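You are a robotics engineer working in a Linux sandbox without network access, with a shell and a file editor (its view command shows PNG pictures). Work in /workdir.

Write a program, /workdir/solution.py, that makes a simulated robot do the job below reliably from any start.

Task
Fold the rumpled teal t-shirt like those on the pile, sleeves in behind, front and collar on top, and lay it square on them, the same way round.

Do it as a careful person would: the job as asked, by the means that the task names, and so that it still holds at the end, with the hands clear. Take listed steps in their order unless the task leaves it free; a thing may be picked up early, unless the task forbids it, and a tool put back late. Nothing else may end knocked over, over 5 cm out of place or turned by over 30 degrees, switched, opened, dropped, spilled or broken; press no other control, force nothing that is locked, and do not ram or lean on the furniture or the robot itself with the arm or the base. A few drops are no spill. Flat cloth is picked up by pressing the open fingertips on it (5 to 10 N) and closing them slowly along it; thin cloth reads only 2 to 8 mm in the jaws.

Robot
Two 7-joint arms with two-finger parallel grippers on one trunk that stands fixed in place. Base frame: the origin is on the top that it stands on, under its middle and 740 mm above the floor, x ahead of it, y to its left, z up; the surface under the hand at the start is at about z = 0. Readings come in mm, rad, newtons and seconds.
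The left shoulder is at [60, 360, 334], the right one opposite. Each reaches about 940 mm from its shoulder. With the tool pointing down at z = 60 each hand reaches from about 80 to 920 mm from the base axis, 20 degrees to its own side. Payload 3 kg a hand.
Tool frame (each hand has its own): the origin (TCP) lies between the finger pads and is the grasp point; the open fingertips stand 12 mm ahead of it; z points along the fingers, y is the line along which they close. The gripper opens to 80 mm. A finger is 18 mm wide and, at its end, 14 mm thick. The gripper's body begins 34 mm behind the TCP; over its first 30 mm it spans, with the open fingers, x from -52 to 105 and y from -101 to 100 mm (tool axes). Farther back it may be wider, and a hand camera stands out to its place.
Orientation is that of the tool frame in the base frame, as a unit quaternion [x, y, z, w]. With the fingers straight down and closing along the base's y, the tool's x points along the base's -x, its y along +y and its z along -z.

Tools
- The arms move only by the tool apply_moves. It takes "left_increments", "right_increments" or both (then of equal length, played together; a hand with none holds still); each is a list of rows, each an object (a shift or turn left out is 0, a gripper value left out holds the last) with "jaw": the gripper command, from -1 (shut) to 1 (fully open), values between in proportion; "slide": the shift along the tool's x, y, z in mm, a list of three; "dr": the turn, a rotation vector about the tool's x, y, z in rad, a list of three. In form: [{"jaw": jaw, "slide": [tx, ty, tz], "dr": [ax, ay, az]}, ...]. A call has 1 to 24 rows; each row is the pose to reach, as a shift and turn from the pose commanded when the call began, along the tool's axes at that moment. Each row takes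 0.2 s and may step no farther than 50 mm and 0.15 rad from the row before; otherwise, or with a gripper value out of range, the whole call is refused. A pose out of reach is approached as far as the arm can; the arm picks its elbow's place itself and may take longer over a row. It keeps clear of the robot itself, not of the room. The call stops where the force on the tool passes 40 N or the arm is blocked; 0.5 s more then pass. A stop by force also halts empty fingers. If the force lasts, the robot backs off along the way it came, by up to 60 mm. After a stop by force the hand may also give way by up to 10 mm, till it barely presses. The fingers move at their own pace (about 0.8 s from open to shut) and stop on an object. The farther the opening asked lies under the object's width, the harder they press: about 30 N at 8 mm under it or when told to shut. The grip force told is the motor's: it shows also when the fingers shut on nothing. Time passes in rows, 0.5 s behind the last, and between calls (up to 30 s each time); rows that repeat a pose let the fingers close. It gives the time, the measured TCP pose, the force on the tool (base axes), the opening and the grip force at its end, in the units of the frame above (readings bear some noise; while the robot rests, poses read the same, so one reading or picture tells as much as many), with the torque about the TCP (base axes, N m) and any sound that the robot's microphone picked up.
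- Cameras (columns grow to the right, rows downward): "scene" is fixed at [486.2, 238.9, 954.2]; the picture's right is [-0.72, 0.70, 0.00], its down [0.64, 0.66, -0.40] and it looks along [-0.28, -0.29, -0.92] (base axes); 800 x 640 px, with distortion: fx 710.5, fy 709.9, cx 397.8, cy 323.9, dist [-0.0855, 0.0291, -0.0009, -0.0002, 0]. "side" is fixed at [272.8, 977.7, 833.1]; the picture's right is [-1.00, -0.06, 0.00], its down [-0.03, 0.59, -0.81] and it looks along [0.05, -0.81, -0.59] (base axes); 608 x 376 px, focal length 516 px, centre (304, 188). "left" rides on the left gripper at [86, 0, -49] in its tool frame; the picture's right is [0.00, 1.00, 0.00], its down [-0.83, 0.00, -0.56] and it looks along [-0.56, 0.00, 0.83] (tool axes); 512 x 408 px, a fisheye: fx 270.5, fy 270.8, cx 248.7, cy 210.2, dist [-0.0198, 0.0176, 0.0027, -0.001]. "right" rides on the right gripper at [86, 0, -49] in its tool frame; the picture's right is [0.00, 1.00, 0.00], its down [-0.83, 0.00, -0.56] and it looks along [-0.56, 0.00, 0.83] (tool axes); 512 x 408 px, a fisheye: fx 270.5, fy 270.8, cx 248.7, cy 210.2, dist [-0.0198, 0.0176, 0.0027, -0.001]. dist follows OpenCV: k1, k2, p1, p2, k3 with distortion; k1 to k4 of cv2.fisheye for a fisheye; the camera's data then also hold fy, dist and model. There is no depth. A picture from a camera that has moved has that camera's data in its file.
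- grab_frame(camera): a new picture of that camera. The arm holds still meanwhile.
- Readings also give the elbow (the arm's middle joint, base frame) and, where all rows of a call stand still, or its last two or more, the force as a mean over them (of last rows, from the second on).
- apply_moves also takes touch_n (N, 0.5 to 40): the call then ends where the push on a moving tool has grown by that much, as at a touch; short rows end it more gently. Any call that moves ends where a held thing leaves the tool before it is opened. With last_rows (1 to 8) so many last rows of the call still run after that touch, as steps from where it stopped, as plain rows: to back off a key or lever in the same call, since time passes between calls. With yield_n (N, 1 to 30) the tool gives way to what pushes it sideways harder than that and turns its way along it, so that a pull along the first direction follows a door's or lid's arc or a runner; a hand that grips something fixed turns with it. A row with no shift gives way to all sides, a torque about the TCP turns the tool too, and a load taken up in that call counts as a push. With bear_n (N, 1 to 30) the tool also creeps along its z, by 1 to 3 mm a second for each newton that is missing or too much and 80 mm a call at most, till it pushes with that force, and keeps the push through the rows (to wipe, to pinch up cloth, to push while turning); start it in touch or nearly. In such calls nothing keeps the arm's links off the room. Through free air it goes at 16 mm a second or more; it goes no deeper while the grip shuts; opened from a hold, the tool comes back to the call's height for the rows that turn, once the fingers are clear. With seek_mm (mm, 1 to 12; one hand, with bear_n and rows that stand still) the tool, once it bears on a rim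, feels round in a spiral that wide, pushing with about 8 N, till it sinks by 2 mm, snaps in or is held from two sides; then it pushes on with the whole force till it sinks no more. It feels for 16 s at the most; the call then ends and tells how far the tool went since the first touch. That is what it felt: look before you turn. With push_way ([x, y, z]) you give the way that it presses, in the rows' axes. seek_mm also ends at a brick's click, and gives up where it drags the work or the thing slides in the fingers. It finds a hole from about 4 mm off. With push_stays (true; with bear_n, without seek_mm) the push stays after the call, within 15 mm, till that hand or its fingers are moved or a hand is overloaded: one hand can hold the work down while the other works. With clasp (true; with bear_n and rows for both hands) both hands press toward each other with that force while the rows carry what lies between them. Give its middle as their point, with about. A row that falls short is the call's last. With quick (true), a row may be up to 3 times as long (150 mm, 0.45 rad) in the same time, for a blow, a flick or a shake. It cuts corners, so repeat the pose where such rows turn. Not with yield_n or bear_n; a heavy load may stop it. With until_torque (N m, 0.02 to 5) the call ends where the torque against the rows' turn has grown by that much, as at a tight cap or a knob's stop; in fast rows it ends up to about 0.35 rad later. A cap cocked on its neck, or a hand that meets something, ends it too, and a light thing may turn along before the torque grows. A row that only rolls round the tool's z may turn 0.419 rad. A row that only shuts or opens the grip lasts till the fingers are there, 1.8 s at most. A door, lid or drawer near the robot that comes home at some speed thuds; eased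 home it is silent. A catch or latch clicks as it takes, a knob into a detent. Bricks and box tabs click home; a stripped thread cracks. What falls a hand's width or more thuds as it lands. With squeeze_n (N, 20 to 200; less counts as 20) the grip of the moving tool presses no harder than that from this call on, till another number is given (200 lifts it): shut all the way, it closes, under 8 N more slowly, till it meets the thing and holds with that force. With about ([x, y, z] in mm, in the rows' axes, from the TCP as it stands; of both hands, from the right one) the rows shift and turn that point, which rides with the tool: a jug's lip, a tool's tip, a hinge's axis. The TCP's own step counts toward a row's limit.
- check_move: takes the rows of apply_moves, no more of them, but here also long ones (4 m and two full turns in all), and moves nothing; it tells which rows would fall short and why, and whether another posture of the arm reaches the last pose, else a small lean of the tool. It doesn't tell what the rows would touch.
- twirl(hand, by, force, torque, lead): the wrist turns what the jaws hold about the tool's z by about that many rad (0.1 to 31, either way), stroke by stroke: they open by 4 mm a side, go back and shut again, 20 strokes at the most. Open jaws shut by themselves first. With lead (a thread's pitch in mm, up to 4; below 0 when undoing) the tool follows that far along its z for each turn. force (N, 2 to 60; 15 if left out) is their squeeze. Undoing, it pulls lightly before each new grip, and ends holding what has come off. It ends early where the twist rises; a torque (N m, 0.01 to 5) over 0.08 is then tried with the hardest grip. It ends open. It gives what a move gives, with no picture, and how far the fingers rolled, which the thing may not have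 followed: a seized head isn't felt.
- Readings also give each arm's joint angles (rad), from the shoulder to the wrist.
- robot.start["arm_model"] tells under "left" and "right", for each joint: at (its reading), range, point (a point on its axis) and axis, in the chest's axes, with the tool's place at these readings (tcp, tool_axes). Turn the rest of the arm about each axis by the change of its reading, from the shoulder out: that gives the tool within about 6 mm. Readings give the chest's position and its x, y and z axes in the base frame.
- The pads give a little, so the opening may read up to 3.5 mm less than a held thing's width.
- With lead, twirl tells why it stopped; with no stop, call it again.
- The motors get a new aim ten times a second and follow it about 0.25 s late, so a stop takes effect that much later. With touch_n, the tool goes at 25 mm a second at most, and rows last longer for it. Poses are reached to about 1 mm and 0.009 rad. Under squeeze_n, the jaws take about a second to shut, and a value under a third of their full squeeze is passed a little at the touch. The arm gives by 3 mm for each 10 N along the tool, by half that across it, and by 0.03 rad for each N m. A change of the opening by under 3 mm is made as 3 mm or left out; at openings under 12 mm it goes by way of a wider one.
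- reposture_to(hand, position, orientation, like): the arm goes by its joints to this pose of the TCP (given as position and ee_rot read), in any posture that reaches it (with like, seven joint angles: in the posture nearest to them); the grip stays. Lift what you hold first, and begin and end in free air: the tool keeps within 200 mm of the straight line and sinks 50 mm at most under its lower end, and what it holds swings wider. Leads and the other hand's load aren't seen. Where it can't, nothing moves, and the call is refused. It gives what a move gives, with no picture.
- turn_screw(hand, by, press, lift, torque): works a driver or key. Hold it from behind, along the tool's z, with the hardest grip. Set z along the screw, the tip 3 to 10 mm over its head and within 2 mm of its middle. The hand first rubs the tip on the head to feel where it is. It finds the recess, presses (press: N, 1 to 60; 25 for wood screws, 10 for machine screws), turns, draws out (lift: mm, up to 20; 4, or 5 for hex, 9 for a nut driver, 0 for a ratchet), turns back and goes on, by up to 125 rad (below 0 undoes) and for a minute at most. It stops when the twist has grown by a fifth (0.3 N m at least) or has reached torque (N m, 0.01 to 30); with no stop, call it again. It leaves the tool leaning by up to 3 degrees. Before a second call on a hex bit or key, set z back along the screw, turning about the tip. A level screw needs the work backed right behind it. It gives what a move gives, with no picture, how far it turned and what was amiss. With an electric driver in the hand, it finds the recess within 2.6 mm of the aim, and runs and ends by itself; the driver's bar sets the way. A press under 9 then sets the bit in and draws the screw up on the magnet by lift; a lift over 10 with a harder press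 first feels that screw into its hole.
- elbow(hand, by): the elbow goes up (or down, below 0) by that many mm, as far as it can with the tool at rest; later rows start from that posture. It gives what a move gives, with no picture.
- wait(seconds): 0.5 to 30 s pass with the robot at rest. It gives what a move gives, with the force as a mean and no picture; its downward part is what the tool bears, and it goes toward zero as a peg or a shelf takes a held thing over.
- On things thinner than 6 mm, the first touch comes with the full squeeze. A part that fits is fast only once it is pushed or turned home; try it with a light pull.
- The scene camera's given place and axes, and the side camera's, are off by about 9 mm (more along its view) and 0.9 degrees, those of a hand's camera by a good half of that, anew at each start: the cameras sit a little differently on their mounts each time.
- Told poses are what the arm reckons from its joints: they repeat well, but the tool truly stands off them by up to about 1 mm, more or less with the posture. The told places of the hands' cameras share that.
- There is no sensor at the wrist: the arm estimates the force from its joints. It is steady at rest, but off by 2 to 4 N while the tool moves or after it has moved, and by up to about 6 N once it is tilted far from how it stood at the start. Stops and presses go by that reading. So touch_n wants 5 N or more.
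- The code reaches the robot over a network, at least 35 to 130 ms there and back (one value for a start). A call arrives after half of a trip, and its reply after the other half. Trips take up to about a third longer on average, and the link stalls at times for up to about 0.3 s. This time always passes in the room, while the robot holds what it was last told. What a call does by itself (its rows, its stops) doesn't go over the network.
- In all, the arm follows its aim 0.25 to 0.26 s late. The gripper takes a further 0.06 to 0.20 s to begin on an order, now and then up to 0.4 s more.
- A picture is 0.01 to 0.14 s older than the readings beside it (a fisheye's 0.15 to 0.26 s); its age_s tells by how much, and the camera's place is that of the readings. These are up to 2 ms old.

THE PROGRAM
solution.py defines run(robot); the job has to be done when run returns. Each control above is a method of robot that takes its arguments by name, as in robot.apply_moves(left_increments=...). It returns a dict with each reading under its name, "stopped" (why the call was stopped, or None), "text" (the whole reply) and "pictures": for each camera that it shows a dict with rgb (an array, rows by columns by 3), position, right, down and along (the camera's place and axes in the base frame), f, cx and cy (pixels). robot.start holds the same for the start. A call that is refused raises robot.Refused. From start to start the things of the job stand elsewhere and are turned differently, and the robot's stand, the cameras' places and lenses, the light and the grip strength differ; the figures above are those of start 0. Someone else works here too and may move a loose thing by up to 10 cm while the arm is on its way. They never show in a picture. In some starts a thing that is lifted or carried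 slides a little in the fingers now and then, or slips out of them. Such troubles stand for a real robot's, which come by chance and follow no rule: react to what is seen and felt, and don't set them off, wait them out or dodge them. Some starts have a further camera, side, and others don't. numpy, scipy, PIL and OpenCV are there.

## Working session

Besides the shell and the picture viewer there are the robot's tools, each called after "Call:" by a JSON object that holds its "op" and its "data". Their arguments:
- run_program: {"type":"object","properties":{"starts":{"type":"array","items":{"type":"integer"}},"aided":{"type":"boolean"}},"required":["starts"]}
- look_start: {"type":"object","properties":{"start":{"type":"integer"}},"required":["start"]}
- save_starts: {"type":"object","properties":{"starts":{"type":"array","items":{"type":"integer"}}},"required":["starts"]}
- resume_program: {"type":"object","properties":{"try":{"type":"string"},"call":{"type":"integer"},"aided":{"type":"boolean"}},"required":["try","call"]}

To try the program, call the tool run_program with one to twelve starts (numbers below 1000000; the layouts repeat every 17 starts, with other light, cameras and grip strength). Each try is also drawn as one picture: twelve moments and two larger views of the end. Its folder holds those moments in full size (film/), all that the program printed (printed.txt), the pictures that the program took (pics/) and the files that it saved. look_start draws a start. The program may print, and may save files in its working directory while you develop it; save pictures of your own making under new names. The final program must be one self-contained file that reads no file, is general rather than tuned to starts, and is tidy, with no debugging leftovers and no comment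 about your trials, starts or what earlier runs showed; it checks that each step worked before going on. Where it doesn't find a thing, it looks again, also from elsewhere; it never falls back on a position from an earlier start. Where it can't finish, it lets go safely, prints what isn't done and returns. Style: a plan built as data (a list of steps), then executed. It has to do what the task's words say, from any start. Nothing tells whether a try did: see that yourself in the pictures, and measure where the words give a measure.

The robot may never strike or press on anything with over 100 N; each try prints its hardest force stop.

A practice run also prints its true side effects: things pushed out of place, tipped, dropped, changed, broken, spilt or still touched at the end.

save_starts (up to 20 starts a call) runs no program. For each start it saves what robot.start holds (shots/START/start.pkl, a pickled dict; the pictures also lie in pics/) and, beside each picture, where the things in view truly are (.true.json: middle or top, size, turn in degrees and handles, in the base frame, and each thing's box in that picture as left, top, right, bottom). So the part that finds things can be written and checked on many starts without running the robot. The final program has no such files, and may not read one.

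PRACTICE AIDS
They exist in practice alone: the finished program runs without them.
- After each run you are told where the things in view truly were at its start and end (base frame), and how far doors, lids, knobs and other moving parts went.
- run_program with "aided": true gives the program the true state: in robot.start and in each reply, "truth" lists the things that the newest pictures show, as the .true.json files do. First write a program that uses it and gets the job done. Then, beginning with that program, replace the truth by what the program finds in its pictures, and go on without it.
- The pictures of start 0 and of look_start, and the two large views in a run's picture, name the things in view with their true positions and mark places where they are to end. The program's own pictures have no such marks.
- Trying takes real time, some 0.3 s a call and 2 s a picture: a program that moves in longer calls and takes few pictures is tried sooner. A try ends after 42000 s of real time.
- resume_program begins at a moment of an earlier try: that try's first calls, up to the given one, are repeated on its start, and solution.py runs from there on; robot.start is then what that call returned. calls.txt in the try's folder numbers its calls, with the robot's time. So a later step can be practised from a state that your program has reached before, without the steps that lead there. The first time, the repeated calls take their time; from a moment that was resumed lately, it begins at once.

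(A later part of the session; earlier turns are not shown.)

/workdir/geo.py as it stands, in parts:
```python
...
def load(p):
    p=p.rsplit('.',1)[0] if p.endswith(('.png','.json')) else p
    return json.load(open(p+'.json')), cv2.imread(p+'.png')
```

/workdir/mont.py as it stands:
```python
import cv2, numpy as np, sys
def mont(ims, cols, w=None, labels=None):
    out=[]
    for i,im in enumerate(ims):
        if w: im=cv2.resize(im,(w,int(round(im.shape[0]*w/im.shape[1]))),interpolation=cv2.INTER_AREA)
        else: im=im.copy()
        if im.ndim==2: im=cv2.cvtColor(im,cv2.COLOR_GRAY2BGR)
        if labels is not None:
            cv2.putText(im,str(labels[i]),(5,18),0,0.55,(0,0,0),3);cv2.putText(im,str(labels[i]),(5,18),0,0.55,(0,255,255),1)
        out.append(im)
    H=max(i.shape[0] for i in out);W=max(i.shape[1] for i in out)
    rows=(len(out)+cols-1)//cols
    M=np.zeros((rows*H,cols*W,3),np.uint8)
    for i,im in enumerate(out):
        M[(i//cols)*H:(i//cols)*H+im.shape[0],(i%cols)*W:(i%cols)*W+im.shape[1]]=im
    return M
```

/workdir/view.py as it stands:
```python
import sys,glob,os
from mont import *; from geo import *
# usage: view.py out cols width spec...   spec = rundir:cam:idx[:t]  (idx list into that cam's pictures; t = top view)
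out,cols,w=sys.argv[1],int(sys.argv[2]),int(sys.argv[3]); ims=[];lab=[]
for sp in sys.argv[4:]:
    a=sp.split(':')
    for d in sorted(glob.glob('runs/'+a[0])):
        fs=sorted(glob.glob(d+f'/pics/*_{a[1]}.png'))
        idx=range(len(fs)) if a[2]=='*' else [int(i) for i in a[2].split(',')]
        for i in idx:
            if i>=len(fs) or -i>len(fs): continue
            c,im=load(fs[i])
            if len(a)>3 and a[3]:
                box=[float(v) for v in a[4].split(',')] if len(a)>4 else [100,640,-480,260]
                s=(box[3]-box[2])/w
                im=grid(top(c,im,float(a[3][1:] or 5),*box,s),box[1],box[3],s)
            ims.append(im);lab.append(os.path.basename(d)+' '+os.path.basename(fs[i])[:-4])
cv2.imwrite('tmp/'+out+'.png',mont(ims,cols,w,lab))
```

View /workdir/start0/pics/000_scene.png

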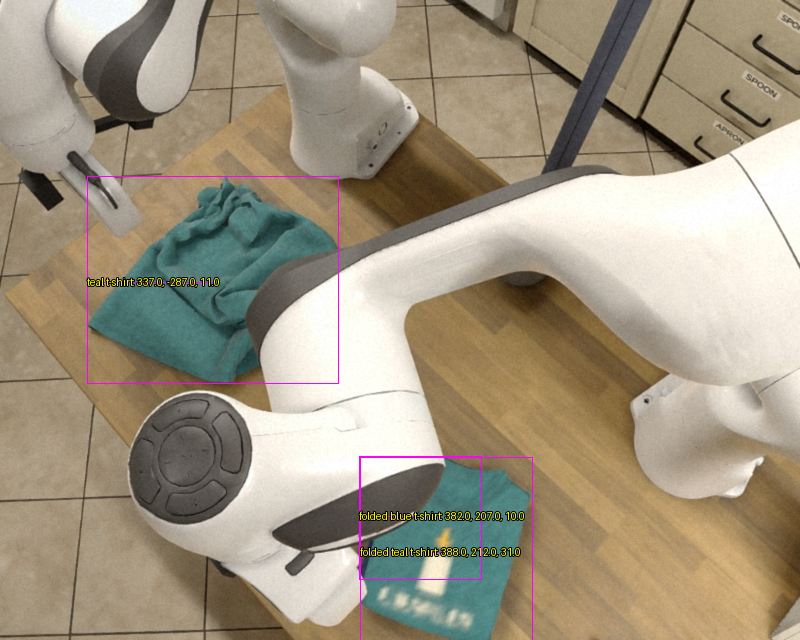

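```bash
cd /workdir && python3 view.py a 3 600 '004_start13:side:*' && cat runs/004_start13/printed.txt | cut -c1-260 | head -70
```

```text
start 13 style 0 op 40 wipe 1
[3.4 r15] above | l [444.0, -198.0, 260.0] F[0.8, 0.3, 0.0] o40.0 | r [533.0, -451.0, 260.0] F[1.7, -1.2, -0.3] o40.0 [0.7, 0.5, 0.4, 1.6, -0.2, 1.1, -0.2] [-0.2, -0.1, 0.0, 2.4, 0.0, 0.8, -2.1]
   own [[409.0, -198.0, 2.0], [539.0, -431.0, 2.0], [256.0, -478.0, 3.0], [300.0, -142.0, 1.0]] neck [221.0, -349.0, 3.0] open 0.55 top 45.0
[5.9 r80] down | l [454.0, -227.0, 18.0] F[-0.8, 0.4, 5.8] o40.0 | r [522.0, -422.0, 16.0] F[-1.2, -0.8, 5.5] o40.3 [0.7, 0.9, 0.3, 1.6, -0.3, 0.6, -0.1] [-0.2, 0.5, 0.1, 2.4, 0.1, 0.3, -2.2]
[8.1 r208] shut0 | l [453.0, -228.0, 18.0] F[0.1, -0.8, 5.6] o4.4 | r [522.0, -422.0, 16.0] F[0.2, -1.3, 6.6] o4.6 [0.7, 0.9, 0.3, 1.6, -0.3, 0.6, -0.1] [-0.2, 0.5, 0.1, 2.4, 0.1, 0.3, -2.2]
[13.7 r412] hang | l [352.0, 14.0, 438.0] F[1.4, -1.2, 0.1] o4.2 | r [573.0, 12.0, 440.0] F[0.1, -2.1, -1.2] o4.4 [0.5, -0.5, 0.4, 2.3, -0.0, 1.1, 0.9] [0.3, 0.4, 0.5, 1.2, -0.0, 1.7, -2.4]
   own [[312.0, 26.0, 400.0], [581.0, 13.0, 423.0], [618.0, 9.0, 96.0], [335.0, 65.0, 78.0]] neck [441.0, -5.0, 29.0] open 0.13 top 447.0
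[17.5 r594] laid | l [353.0, -412.0, 29.0] F[3.8, -0.6, 0.1] o4.2 | r [576.0, -410.0, 28.0] F[-1.5, -0.7, -0.7] o4.4 [1.0, 1.2, 0.4, 1.1, -0.7, 0.5, 1.6] [-0.3, 0.6, 0.1, 2.1, -0.2, 0.7, -3.1]
   own [[311.0, -395.0, 14.0], [585.0, -409.0, 12.0], [621.0, -131.0, -15.0], [268.0, -97.0, 5.0]] neck [454.0, -45.0, 34.0] open 0.71 top 43.0
[23.6 r727] flat | l [435.0, 8.0, 300.0] F[-0.5, -1.6, 0.0] o80.1 | r [435.0, -442.0, 300.0] F[0.1, -1.0, -0.2] o79.4 [-0.1, 0.0, 0.9, 2.1, -0.1, 1.1, -0.7] [-0.4, -0.5, 0.2, 2.7, -0.1, 0.9, -1.7]
   own [[299.0, -399.0, 7.0], [570.0, -439.0, 19.0], [621.0, -131.0, -15.0], [268.0, -97.0, 5.0]] neck [452.0, -44.0, 32.0] open 0.78 top 41.0
frame [452. -44.] [0.03654762 0.99933191]
[26.4 r758] down | l [544.0, -77.0, 16.0] F[0.1, 0.1, 5.7] o40.0 | r [530.0, -432.0, 16.0] F[-2.1, -0.3, 7.5] o39.6 [0.3, 0.9, 0.6, 1.7, -0.7, 0.8, -0.4] [-0.3, 0.5, 0.1, 2.4, -0.5, 0.3, -1.2]
[31.9 r953] shut0 | l [544.0, -77.0, 16.0] F[-0.1, -1.1, 5.0] o4.4 | r [530.0, -432.0, 16.0] F[0.9, -1.3, 4.2] o4.4 [0.2, 0.9, 0.6, 1.7, -0.7, 0.8, -0.4] [-0.3, 0.5, 0.1, 2.4, -0.5, 0.3, -1.2]
[35.1 r1050] up | l [349.0, -66.0, 183.0] F[0.4, 0.0, 0.5] o4.2 | r [335.0, -427.0, 184.0] F[0.8, -1.3, -0.1] o4.2 [0.0, 0.3, 1.0, 2.3, -0.4, 0.8, -0.4] [-0.3, -0.5, 0.2, 3.0, -0.0, 0.8, -1.7]
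   own [[291.0, -428.0, 2.0], [351.0, -442.0, 127.0], [369.0, -102.0, 56.0], [268.0, -97.0, 4.0]] neck [359.0, -34.0, 72.0] open 0.25 top 185.0
[37.5 r1176] lowered | l [550.0, -75.0, 21.0] F[-2.1, -1.3, 0.2] o4.4 | r [538.0, -434.0, 20.0] F[0.2, -2.9, 1.0] o4.4 [0.2, 1.1, 0.6, 1.4, -0.5, 1.2, -0.6] [-0.3, 0.5, 0.2, 2.2, -0.4, 0.7, -1.3]
   own [[300.0, -443.0, 2.0], [490.0, -451.0, 1.0], [439.0, -109.0, 10.0], [267.0, -97.0, 4.0]] neck [445.0, -44.0, 7.0] open 0.68 top 31.0
[41.1 r1267] tuck1 | l [435.0, 9.0, 301.0] F[0.0, -0.4, -0.8] o80.1 | r [433.0, -441.0, 300.0] F[1.0, -1.9, -0.5] o80.1 [-0.2, 0.0, 0.9, 2.1, -0.1, 1.1, -0.7] [-0.4, -0.5, 0.2, 2.7, -0.1, 0.9, -1.7]
   own [[300.0, -443.0, 2.0], [489.0, -451.0, 1.0], [442.0, -106.0, 4.0], [267.0, -97.0, 4.0]] neck [453.0, -43.0, 7.0] open 0.69 top 29.0
neck to edge 118.19510831954042
[44.0 r1307] down | l [382.0, -72.0, 17.0] F[-1.0, 0.5, 6.8] o39.8 | r [368.0, -426.0, 15.0] F[0.1, -3.0, 6.7] o40.0 [0.3, 0.7, 0.6, 2.1, -0.8, 0.6, -0.1] [-0.4, 0.3, -0.1, 2.8, -1.3, 0.1, -0.6]
[49.5 r1542] shut0 | l [382.0, -72.0, 15.0] F[1.0, -0.9, 3.5] o3.1 | r [369.0, -426.0, 15.0] F[-0.1, -2.9, 9.2] o4.2 [0.3, 0.7, 0.6, 2.1, -0.8, 0.6, -0.1] [-0.4, 0.3, -0.1, 2.8, -1.3, 0.1, -0.6]
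[51.7 r1599] up | l [553.0, -74.0, 163.0] F[0.4, -0.8, 0.1] o3.1 | r [540.0, -432.0, 163.0] F[-0.1, -0.8, -0.2] o4.0 [0.1, 0.7, 0.7, 1.7, -0.6, 1.0, -0.5] [-0.6, 0.1, 0.4, 2.4, -0.2, 0.6, -1.5]
   own [[520.0, -465.0, 109.0], [481.0, -451.0, 2.0], [440.0, -114.0, 5.0], [518.0, -103.0, 45.0]] neck [519.0, -52.0, 29.0] open 0.25 top 164.0
[54.0 r1646] lowered | l [401.0, -69.0, 20.0] F[1.7, -1.8, 0.5] o3.1 | r [388.0, -427.0, 21.0] F[0.5, -2.0, 1.8] o4.2 [0.4, 0.7, 0.5, 2.1, -1.1, 0.6, 0.2] [-0.4, 0.3, 0.0, 2.7, -1.2, 0.1, -0.7]
   own [[418.0, -462.0, 2.0], [481.0, -451.0, 2.0], [439.0, -113.0, 1.0], [492.0, -104.0, 17.0]] neck [510.0, -55.0, 13.0] open 0.46 top 31.0
[57.5 r1712] tuck2 | l [475.0, 8.0, 300.0] F[-1.4, -0.5, 0.1] o79.6 | r [475.0, -440.0, 300.0] F[-0.3, -0.2, -0.2] o79.4 [-0.0, 0.1, 0.8, 2.0, -0.2, 1.2, -0.7] [-0.3, -0.4, 0.1, 2.5, -0.2, 0.9, -1.6]
   own [[417.0, -461.0, 2.0], [481.0, -451.0, 2.0], [439.0, -113.0, 1.0], [492.0, -104.0, 17.0]] neck [511.0, -55.0, 12.0] open 0.47 top 30.0
[63.8 r1751] down | l [540.0, -273.0, 20.0] F[-0.4, -0.4, 5.4] o39.6 | r [398.0, -265.0, 17.0] F[1.1, -0.9, 2.4] o39.6 [0.4, 1.5, 1.1, 0.9, -1.2, 1.1, -2.0] [-0.3, 0.4, 0.3, 2.6, -1.8, 0.1, 1.7]
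[69.4 r1925] shut0 | l [540.0, -272.0, 19.0] F[1.5, -0.3, 3.4] o2.4 | r [397.0, -265.0, 17.0] F[-0.4, -1.8, 3.3] o4.4 [0.4, 1.5, 1.1, 0.9, -1.2, 1.1, -1.9] [-0.3, 0.4, 0.3, 2.6, -1.8, 0.1, 1.8]
[75.9 r2081] carry | l [310.0, 245.0, 304.0] F[0.0, -1.4, -0.4] o2.4 | r [375.0, 114.0, 302.0] F[2.1, -1.7, -1.8] o4.0 [-1.8, 1.4, 2.0, 2.7, -0.6, 1.5, -0.1] [0.4, 0.4, 0.5, 1.7, 0.2, 1.5, -1.1]
   own [[381.0, 95.0, 106.0], [313.0, 265.0, 95.0], [310.0, 228.0, 86.0], [362.0, 150.0, 120.0]] neck [323.0, 171.0, 67.0] open 0.14 top 307.0
{'name': 'folded teal t-shirt', 'centre': [297.0, 157.0, 31.0], 'size': [189.0, 229.0, 21.0], 'yaw': 116.0, 'tilt': 0, 'foot_top_z': [21.0, 42.0]}
[80.2 r2225] placed | l [351.0, 265.0, 64.0] F[-1.7, -1.9, 1.3] o2.4 | r [414.0, 134.0, 66.0] F[0.5, -2.0, 0.5] o4.0 [-1.5, 0.9, 1.2, 2.8, -1.1, 0.7, -0.3] [0.5, 0.7, 0.4, 1.8, 0.1, 0.9, -1.2]
   own [[293.0, 44.0, 40.0], [175.0, 210.0, 39.0], [178.0, 171.0, 45.0], [270.0, 96.0, 46.0]] neck [185.0, 106.0, 33.0] open 0.33 top 86.0
[84.7 r2326] end | l [381.0, 357.0, 300.0] F[0.4, -1.1, 0.3] o79.9 | r [379.0, -103.0, 301.0] F[0.6, -1.8, -0.6] o79.9 [-2.1, 1.2, 2.2, 2.7, -0.8, 1.4, -0.8] [0.3, -0.4, 0.3, 2.6, 0.2, 1.0, -1.0]
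   own [[292.0, 44.0, 36.0], [175.0, 210.0, 39.0], [178.0, 170.0, 44.0], [270.0, 96.0, 45.0]] neck [186.0, 106.0, 31.0] open 0.34 top 84.0
```

View /workdir/tmp/a.png

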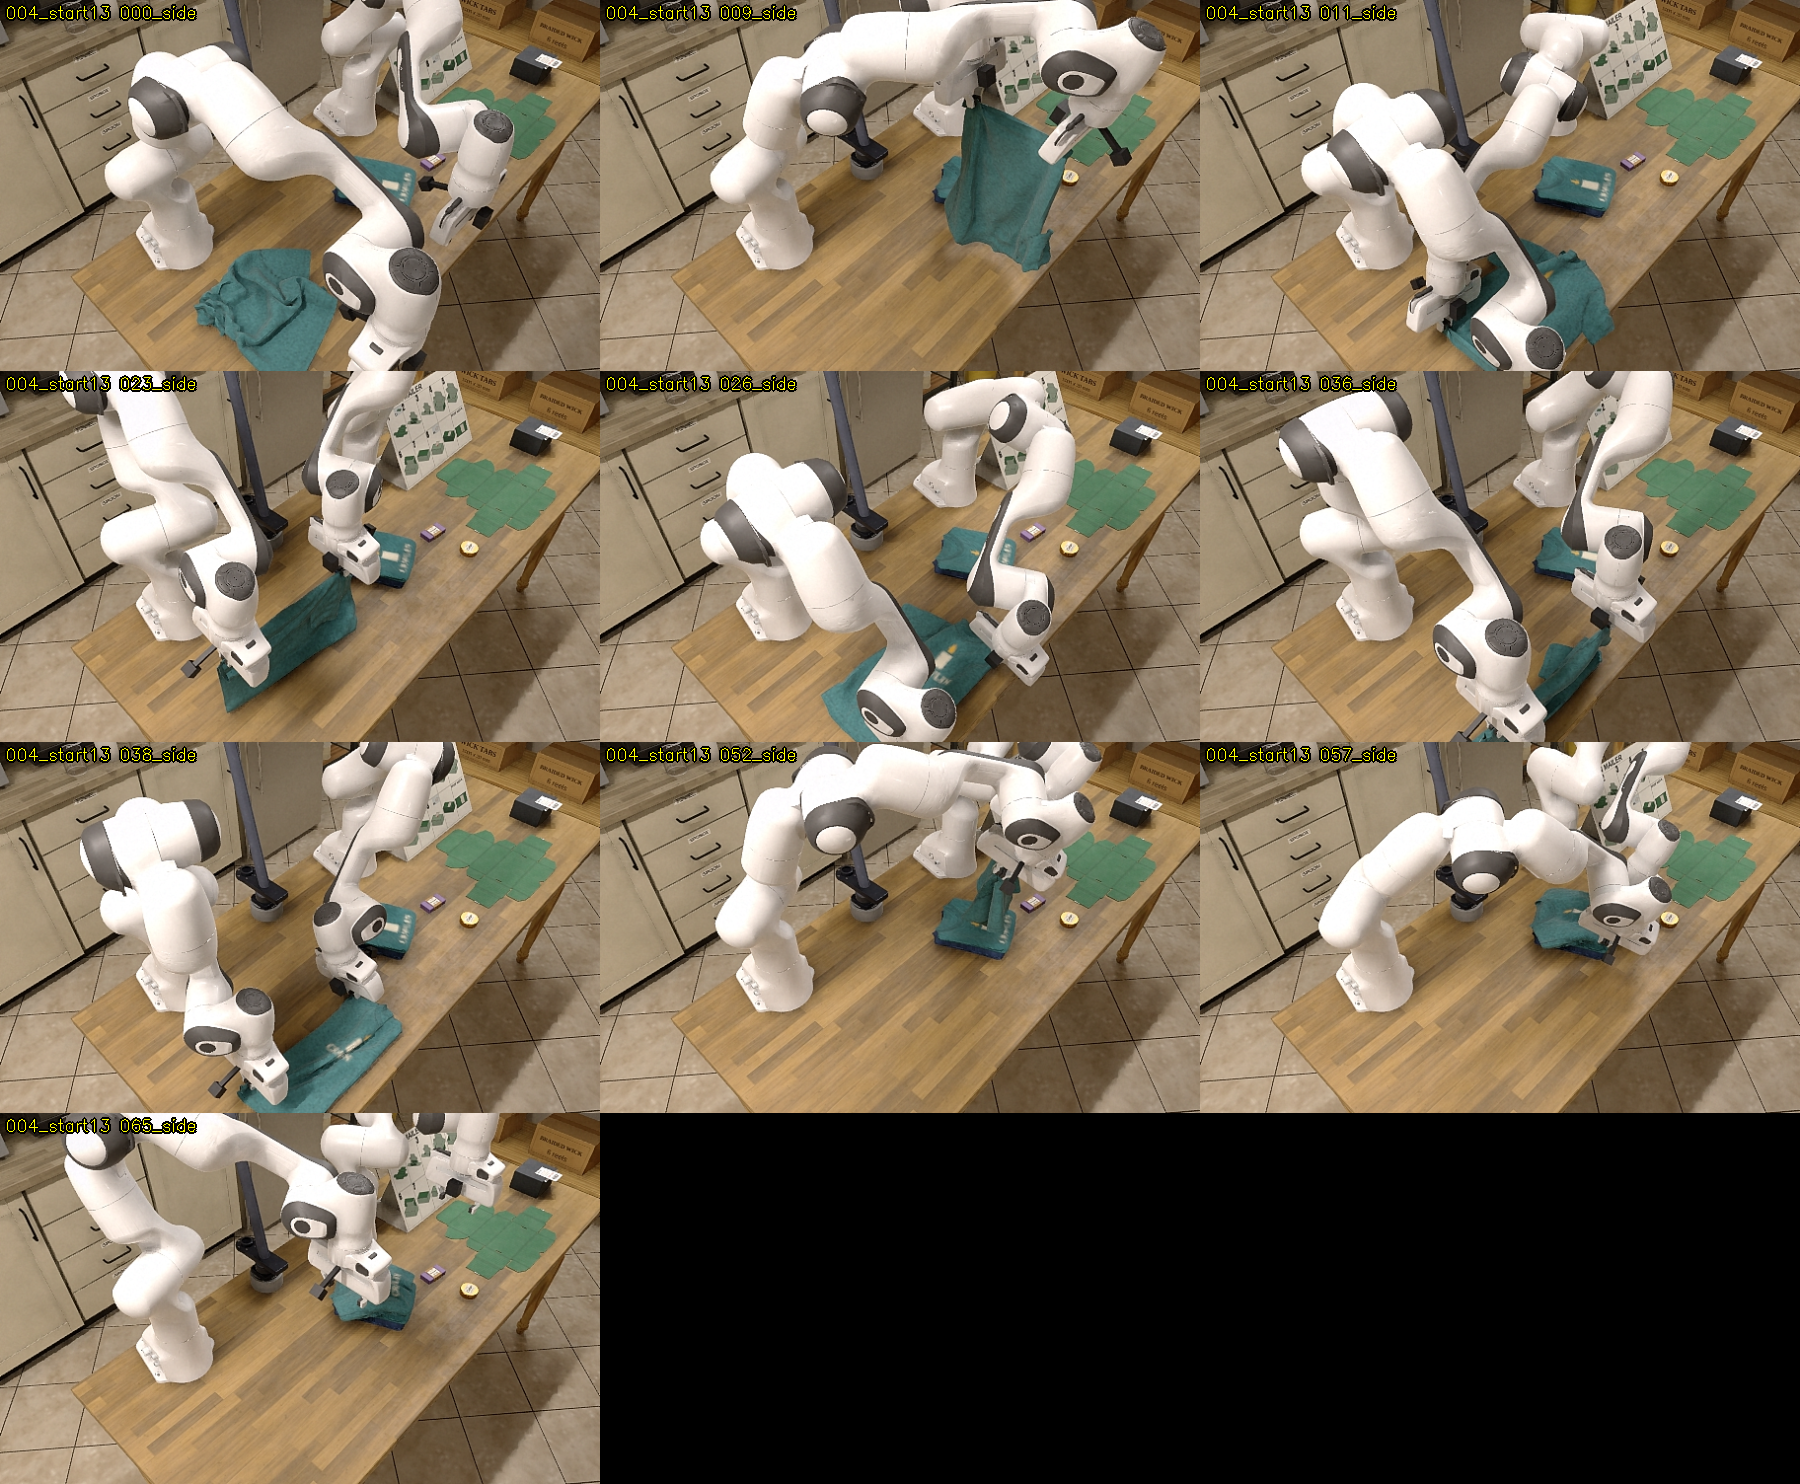

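```bash
cd /workdir && python3 view.py a 4 480 '004_start13:left:1,2,3,4,6' '004_start13:right:1,2,3,4,6' '004_start13:scene:-1' '004_start13:scene:-2'
```

```text
(no output)
```

View /workdir/tmp/a.png

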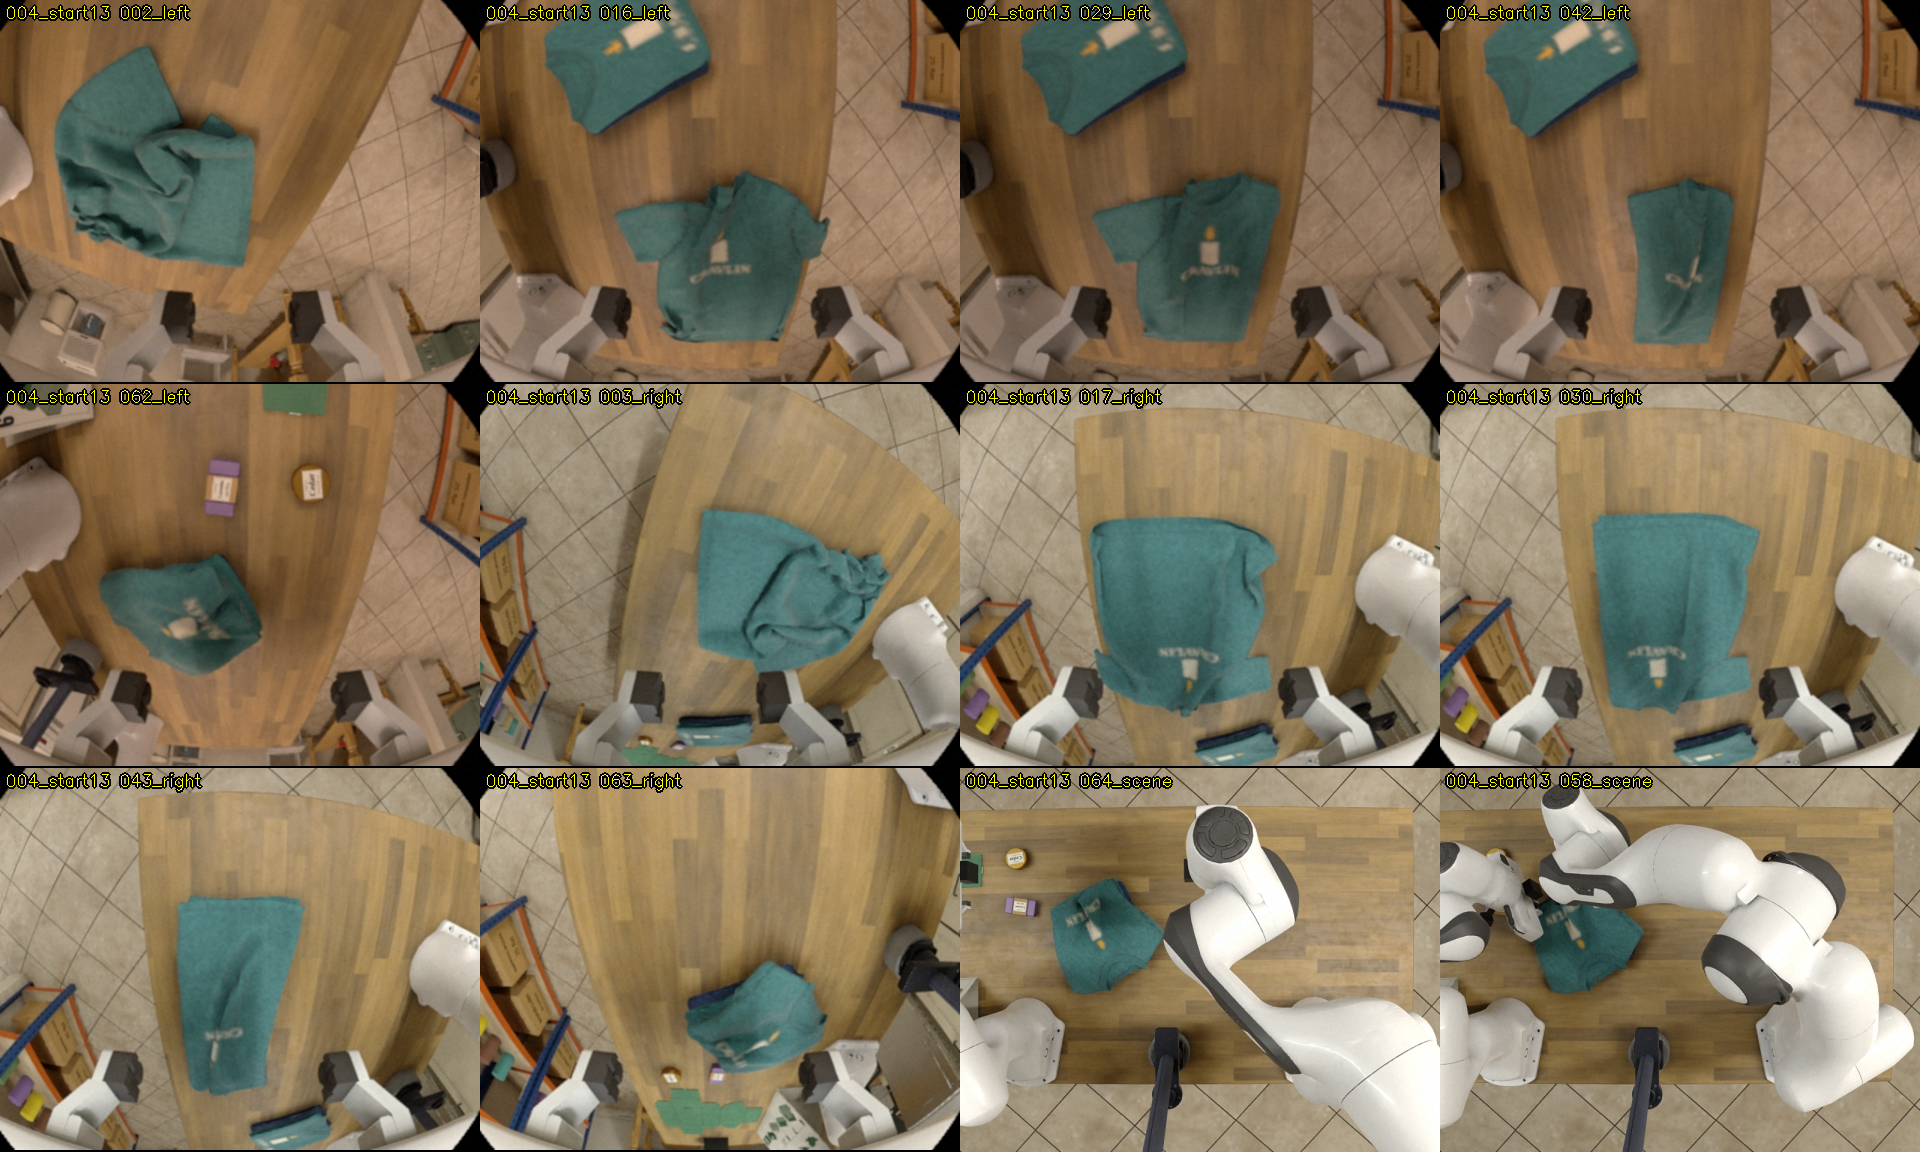

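```bash
cd /workdir && python3 view.py a 4 480 '004_start13:left:5' '004_start13:right:5' '004_start2:left:5' '004_start2:right:5' '004_start4:left:5' '004_start4:right:5' '004_start5:left:5' '004_start5:right:5' '004_start7:left:5' '004_start7:right:5' '004_start14:left:5' '004_start14:right:5'; ls runs/004_start13/film
```

```text
00_0s.png
01_14s.png
02_19s.png
03_32s.png
04_38s.png
05_50s.png
06_55s.png
07_64s.png
08_69s.png
09_76s.png
10_80s.png
11_85s.png
```

View /workdir/tmp/a.png

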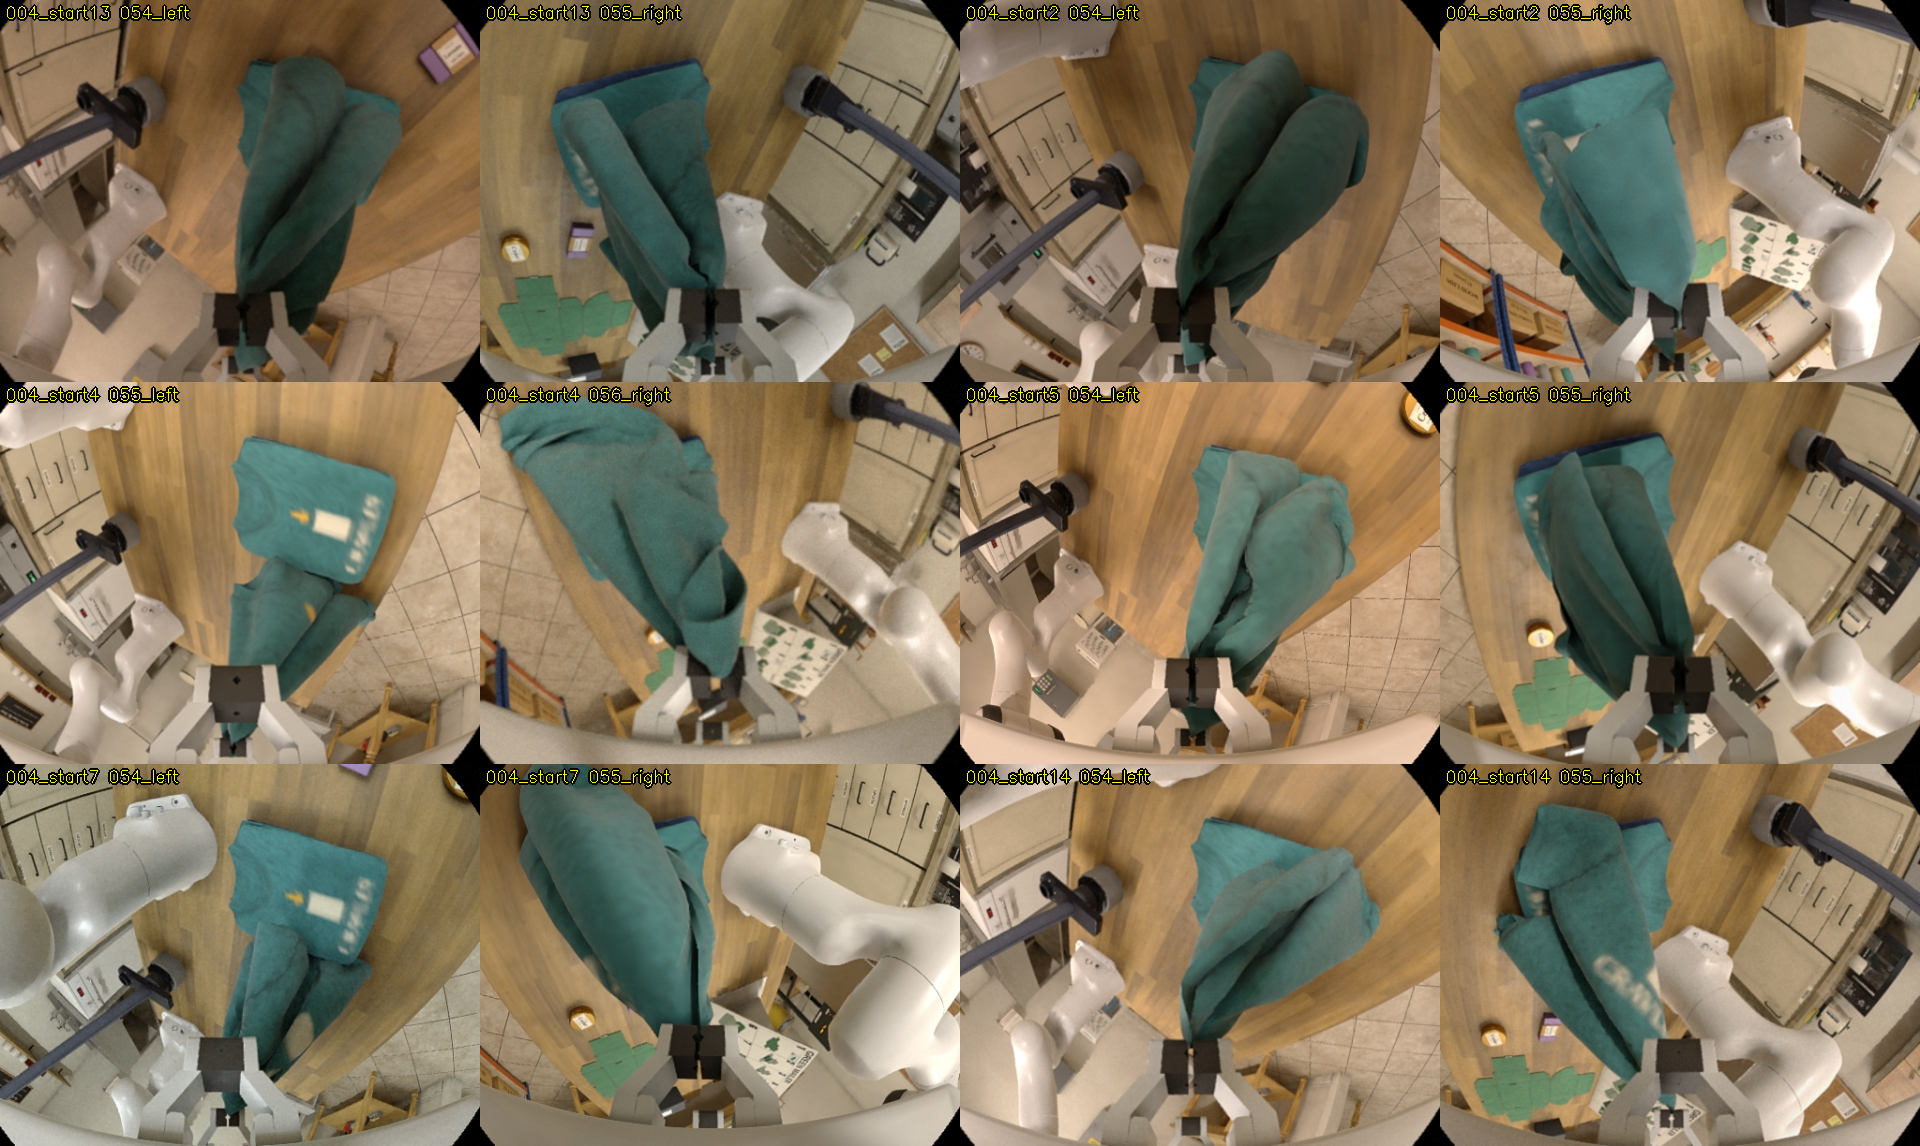

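```bash
cd /workdir && cat > tmp/p.py <<'E'
import json,glob,numpy as np
EDGE=[590,600,560,610,600,600,560,565,590,545,600,555,550,620,570,620,610]
for k in range(17):
    T={}
    for f in glob.glob(f'shots/{k}/pics/*.true.json'):
        d=json.load(open(f)); d=d['things'] if isinstance(d,dict) else d
        for t in d: T[t['name']]=t
    p=T.get('folded teal t-shirt'); s=T['teal t-shirt']
    a=np.radians(p['yaw']-90); pd=np.array([np.cos(a),np.sin(a)]); n=np.array([-pd[1],pd[0]]); c=np.array(p['centre'][:2])
    nl=c-105*pd+75*n; nr=c-105*pd-75*n; fe=c+114*pd
    oth={n_:np.round(t['centre'][:2]).tolist() for n_,t in T.items() if 'shirt' not in n_ and 'centre' in t and t['centre'][1]<520}
    print(k,'pile',c,p['yaw']-90,'nl',nl.round(),round(np.hypot(*(nl-[60,360]))),'nr',nr.round(),round(np.hypot(*(nr-[60,360]))),'room',round((EDGE[k]-fe[0])/pd[0]),'E',EDGE[k],'shirt',s['centre'][:2],oth)
E
python3 tmp/p.py; grep -h "shut" runs/00[34]*/printed.txt | sed -E 's/F\[[^]]*\]//g; s/\] \[.*//' | awk '{print $3,$6,$7,$8,$9,$12,$13,$14,$15}' | column -c 200 | head -30
```

```text
0 pile [388. 212.] 28.0 nl [260. 229.] 239 nr [331.  96.] 378 room 115 E 590 shirt [337.0, -287.0] {}
1 pile [433. 261.] 16.0 nl [311. 304.] 258 nr [353. 160.] 355 room 60 E 600 shirt [334.0, -299.0] {}
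2 pile [338. 114.] -14.0 nl [254. 212.] 244 nr [218.  67.] 333 room 115 E 560 shirt [315.0, -378.0] {}
3 pile [322. 339.] 5.0 nl [211. 405.] 157 nr [224. 255.] 195 room 175 E 610 shirt [341.0, -99.0] {}
4 pile [449. 172.] 0.0 nl [344. 247.] 306 nr [344.  97.] 387 room 37 E 600 shirt [336.0, -301.0] {}
5 pile [402. 224.] 23.0 nl [276. 252.] 242 nr [335. 114.] 369 room 101 E 600 shirt [357.0, -290.0] {}
6 pile [337. 130.] 16.0 nl [215. 173.] 243 nr [257.  29.] 385 room 118 E 560 shirt [316.0, -267.0] {}
7 pile [280. 350.] 5.0 nl [169. 416.] 122 nr [182. 266.] 154 room 172 E 565 shirt [296.0, -102.0] {}
8 pile [342. 222.] -29.0 nl [287. 339.] 228 nr [214. 207.] 217 room 170 E 590 shirt [337.0, -299.0] {}
9 pile [303. 164.] -32.0 nl [254. 283.] 208 nr [174. 156.] 234 room 171 E 545 shirt [300.0, -157.0] {}
10 pile [305. 182.] -27.0 nl [245. 296.] 196 nr [177. 163.] 229 room 217 E 600 shirt [316.0, -314.0] {}
11 pile [402. 186.] -6.0 nl [305. 272.] 261 nr [290. 122.] 331 room 40 E 555 shirt [294.0, -145.0] {}
12 pile [307. 198.] -23.0 nl [240. 308.] 187 nr [181. 170.] 225 room 150 E 550 shirt [309.0, -135.0] {}
13 pile [297. 157.] 26.0 nl [170. 178.] 212 nr [236.  44.] 362 room 245 E 620 shirt [341.0, -336.0] {}
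14 pile [272. 221.] 26.0 nl [145. 242.] 145 nr [211. 108.] 294 room 218 E 570 shirt [297.0, -153.0] {}
15 pile [388. 137.] -9.0 nl [296. 228.] 271 nr [273.  79.] 352 room 121 E 620 shirt [386.0, -312.0] {}
16 pile [416. 243.] 26.0 nl [289. 264.] 248 nr [355. 130.] 374 room 102 E 610 shirt [370.0, -323.0] {'candle tin': [480.0, 480.0]}bash: column: command not found
```

```bash
cd /workdir && for d in runs/00[234]*; do echo -n "$(basename $d): "; grep -h "shut\|pinch" $d/printed.txt | sed -E 's/.*\| l \[([^]]*)\] F\[[^]]*\] o([0-9.]*) \| r \[([^]]*)\] F\[[^]]*\] o([0-9.]*).*/\2,\4/' | tr '\n' ' '; echo; done; python3 - <<'E'
import json,glob
f=sorted(glob.glob('/workdir/shots/13/pics/*scene.true.json'))[0]
d=json.load(open(f)); d=d['things'] if isinstance(d,dict) else d
for t in d:
    if 'shirt' in t['name']: print(t)
E
python3 view.py a 3 640 '003_start14:scene:*' '003_start14:side:*'; cat runs/003_start14/printed.txt | cut -c1-200 | head -30
```

```text
002_start3: 4.1,6.7 
003_start11: 
003_start14: 2.4,4.8 
003_start3: 4.1,6.3 
003_start7: 5.7,4.0 
004_start0: 3.6,3.6 3.6,4.8 
004_start1: 4.6,5.3 3.6,4.3 
004_start11: 4.9,3.2 3.4,3.4 
004_start13: 4.4,4.6 4.4,4.4 3.1,4.2 2.4,4.4 
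004_start14: 6.4,4.8 3.2,2.4 1.6,4.0 2.0,0.0 
004_start2: 4.0,3.2 4.3,2.9 0.0,4.0 3.6,3.2 
004_start3: 4.4,3.3 5.2,4.1 4.1,4.4 
004_start4: 4.0,3.6 4.5,1.0 0.0,3.2 0.0,4.5 
004_start5: 4.8,4.4 2.7,2.0 4.1,3.4 3.1,4.1 
004_start6: 3.8,4.0 4.0,3.2 4.2,2.8 
004_start7: 3.6,5.2 4.6,3.8 2.9,4.6 0.0,4.4 
004_start9: 5.0,5.2 4.0,3.9 
{'name': 'teal t-shirt', 'centre': [341.0, -336.0, 11.0], 'corners': [[540.0, -439.0, 11.0], [463.0, -209.0, 19.0], [217.0, -219.0, 1.0], [226.0, -462.0, 24.0]], 'top_z': 45.0, 'own_corners': [[409.0, -198.0, 2.0], [539.0, -431.0, 2.0], [256.0, -478.0, 3.0], [300.0, -142.0, 1.0]], 'lies_open': 0.55, 'neck': [221.0, -349.0, 3.0], 'box': [441, 106, 663, 342]}
{'name': 'folded teal t-shirt', 'centre': [297.0, 157.0, 31.0], 'size': [189.0, 229.0, 21.0], 'yaw': 116.0, 'tilt': 0, 'foot_top_z': [21.0, 42.0], 'box': [158, 183, 321, 354]}
{'name': 'folded blue t-shirt', 'centre': [290.0, 152.0, 10.0], 'size': [189.0, 229.0, 21.0], 'yaw': 113.0, 'tilt': 0, 'foot_top_z': [-2.0, 22.0], 'box': [218, 188, 326, 355]}
exp d
[4.0s real 14] above: stop=None | l [362.0, 66.0, 200.0] F[0.4, 1.2, -1.7] o40.0 | r [483.0, -282.0, 200.0] F[0.6, -0.3, -0.1] o40.0
   own [[351.0, -9.0, 2.0], [503.0, -228.0, 2.0], [226.0, -303.0, 3.0], [237.0, 36.0, 1.0]] neck [179.0, -178.0, 3.0] open 0.55 top 45.0
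[6.7s real 70] down: stop=None | l [362.0, -15.0, 15.0] F[1.0, -0.1, 4.9] o40.0 | r [483.0, -222.0, 15.0] F[-5.1, 0.9, 25.1] o40.4
[13.8s real 326] shut: stop=None | l [362.0, -16.0, 15.0] F[-1.5, -0.5, 7.4] o2.4 | r [483.0, -222.0, 15.0] F[0.3, -1.8, 10.0] o4.8
[17.0s real 424] hang: stop=None | l [498.0, -14.0, 448.0] F[0.1, 1.1, -1.2] o2.4 | r [498.0, -290.0, 447.0] F[-0.3, 0.3, 0.1] o4.4
   own [[497.0, -6.0, 440.0], [500.0, -302.0, 431.0], [507.0, -356.0, 109.0], [504.0, -2.0, 80.0]] neck [480.0, -180.0, 28.0] open 0.15 top 452.0
[22.4s real 524] laid: stop=None | l [261.0, 60.0, 24.0] F[0.0, 0.9, -1.6] o2.4 | r [259.0, -218.0, 26.0] F[0.2, -0.2, 0.9] o4.4
   own [[261.0, 68.0, 17.0], [261.0, -229.0, 11.0], [572.0, -248.0, 12.0], [596.0, 46.0, -20.0]] neck [568.0, -134.0, -93.0] open 0.7 top 32.0
[24.9s real 559] end: stop=None | l [262.0, 60.0, 70.0] F[1.1, 0.4, -1.6] o40.4 | r [259.0, -216.0, 44.0] F[0.0, 0.2, -0.8] o39.6
   own [[257.0, 69.0, 11.0], [225.0, -226.0, 18.0], [573.0, -248.0, 12.0], [596.0, 46.0, -25.0]] neck [565.0, -135.0, -94.0] open 0.74 top 26.0
```

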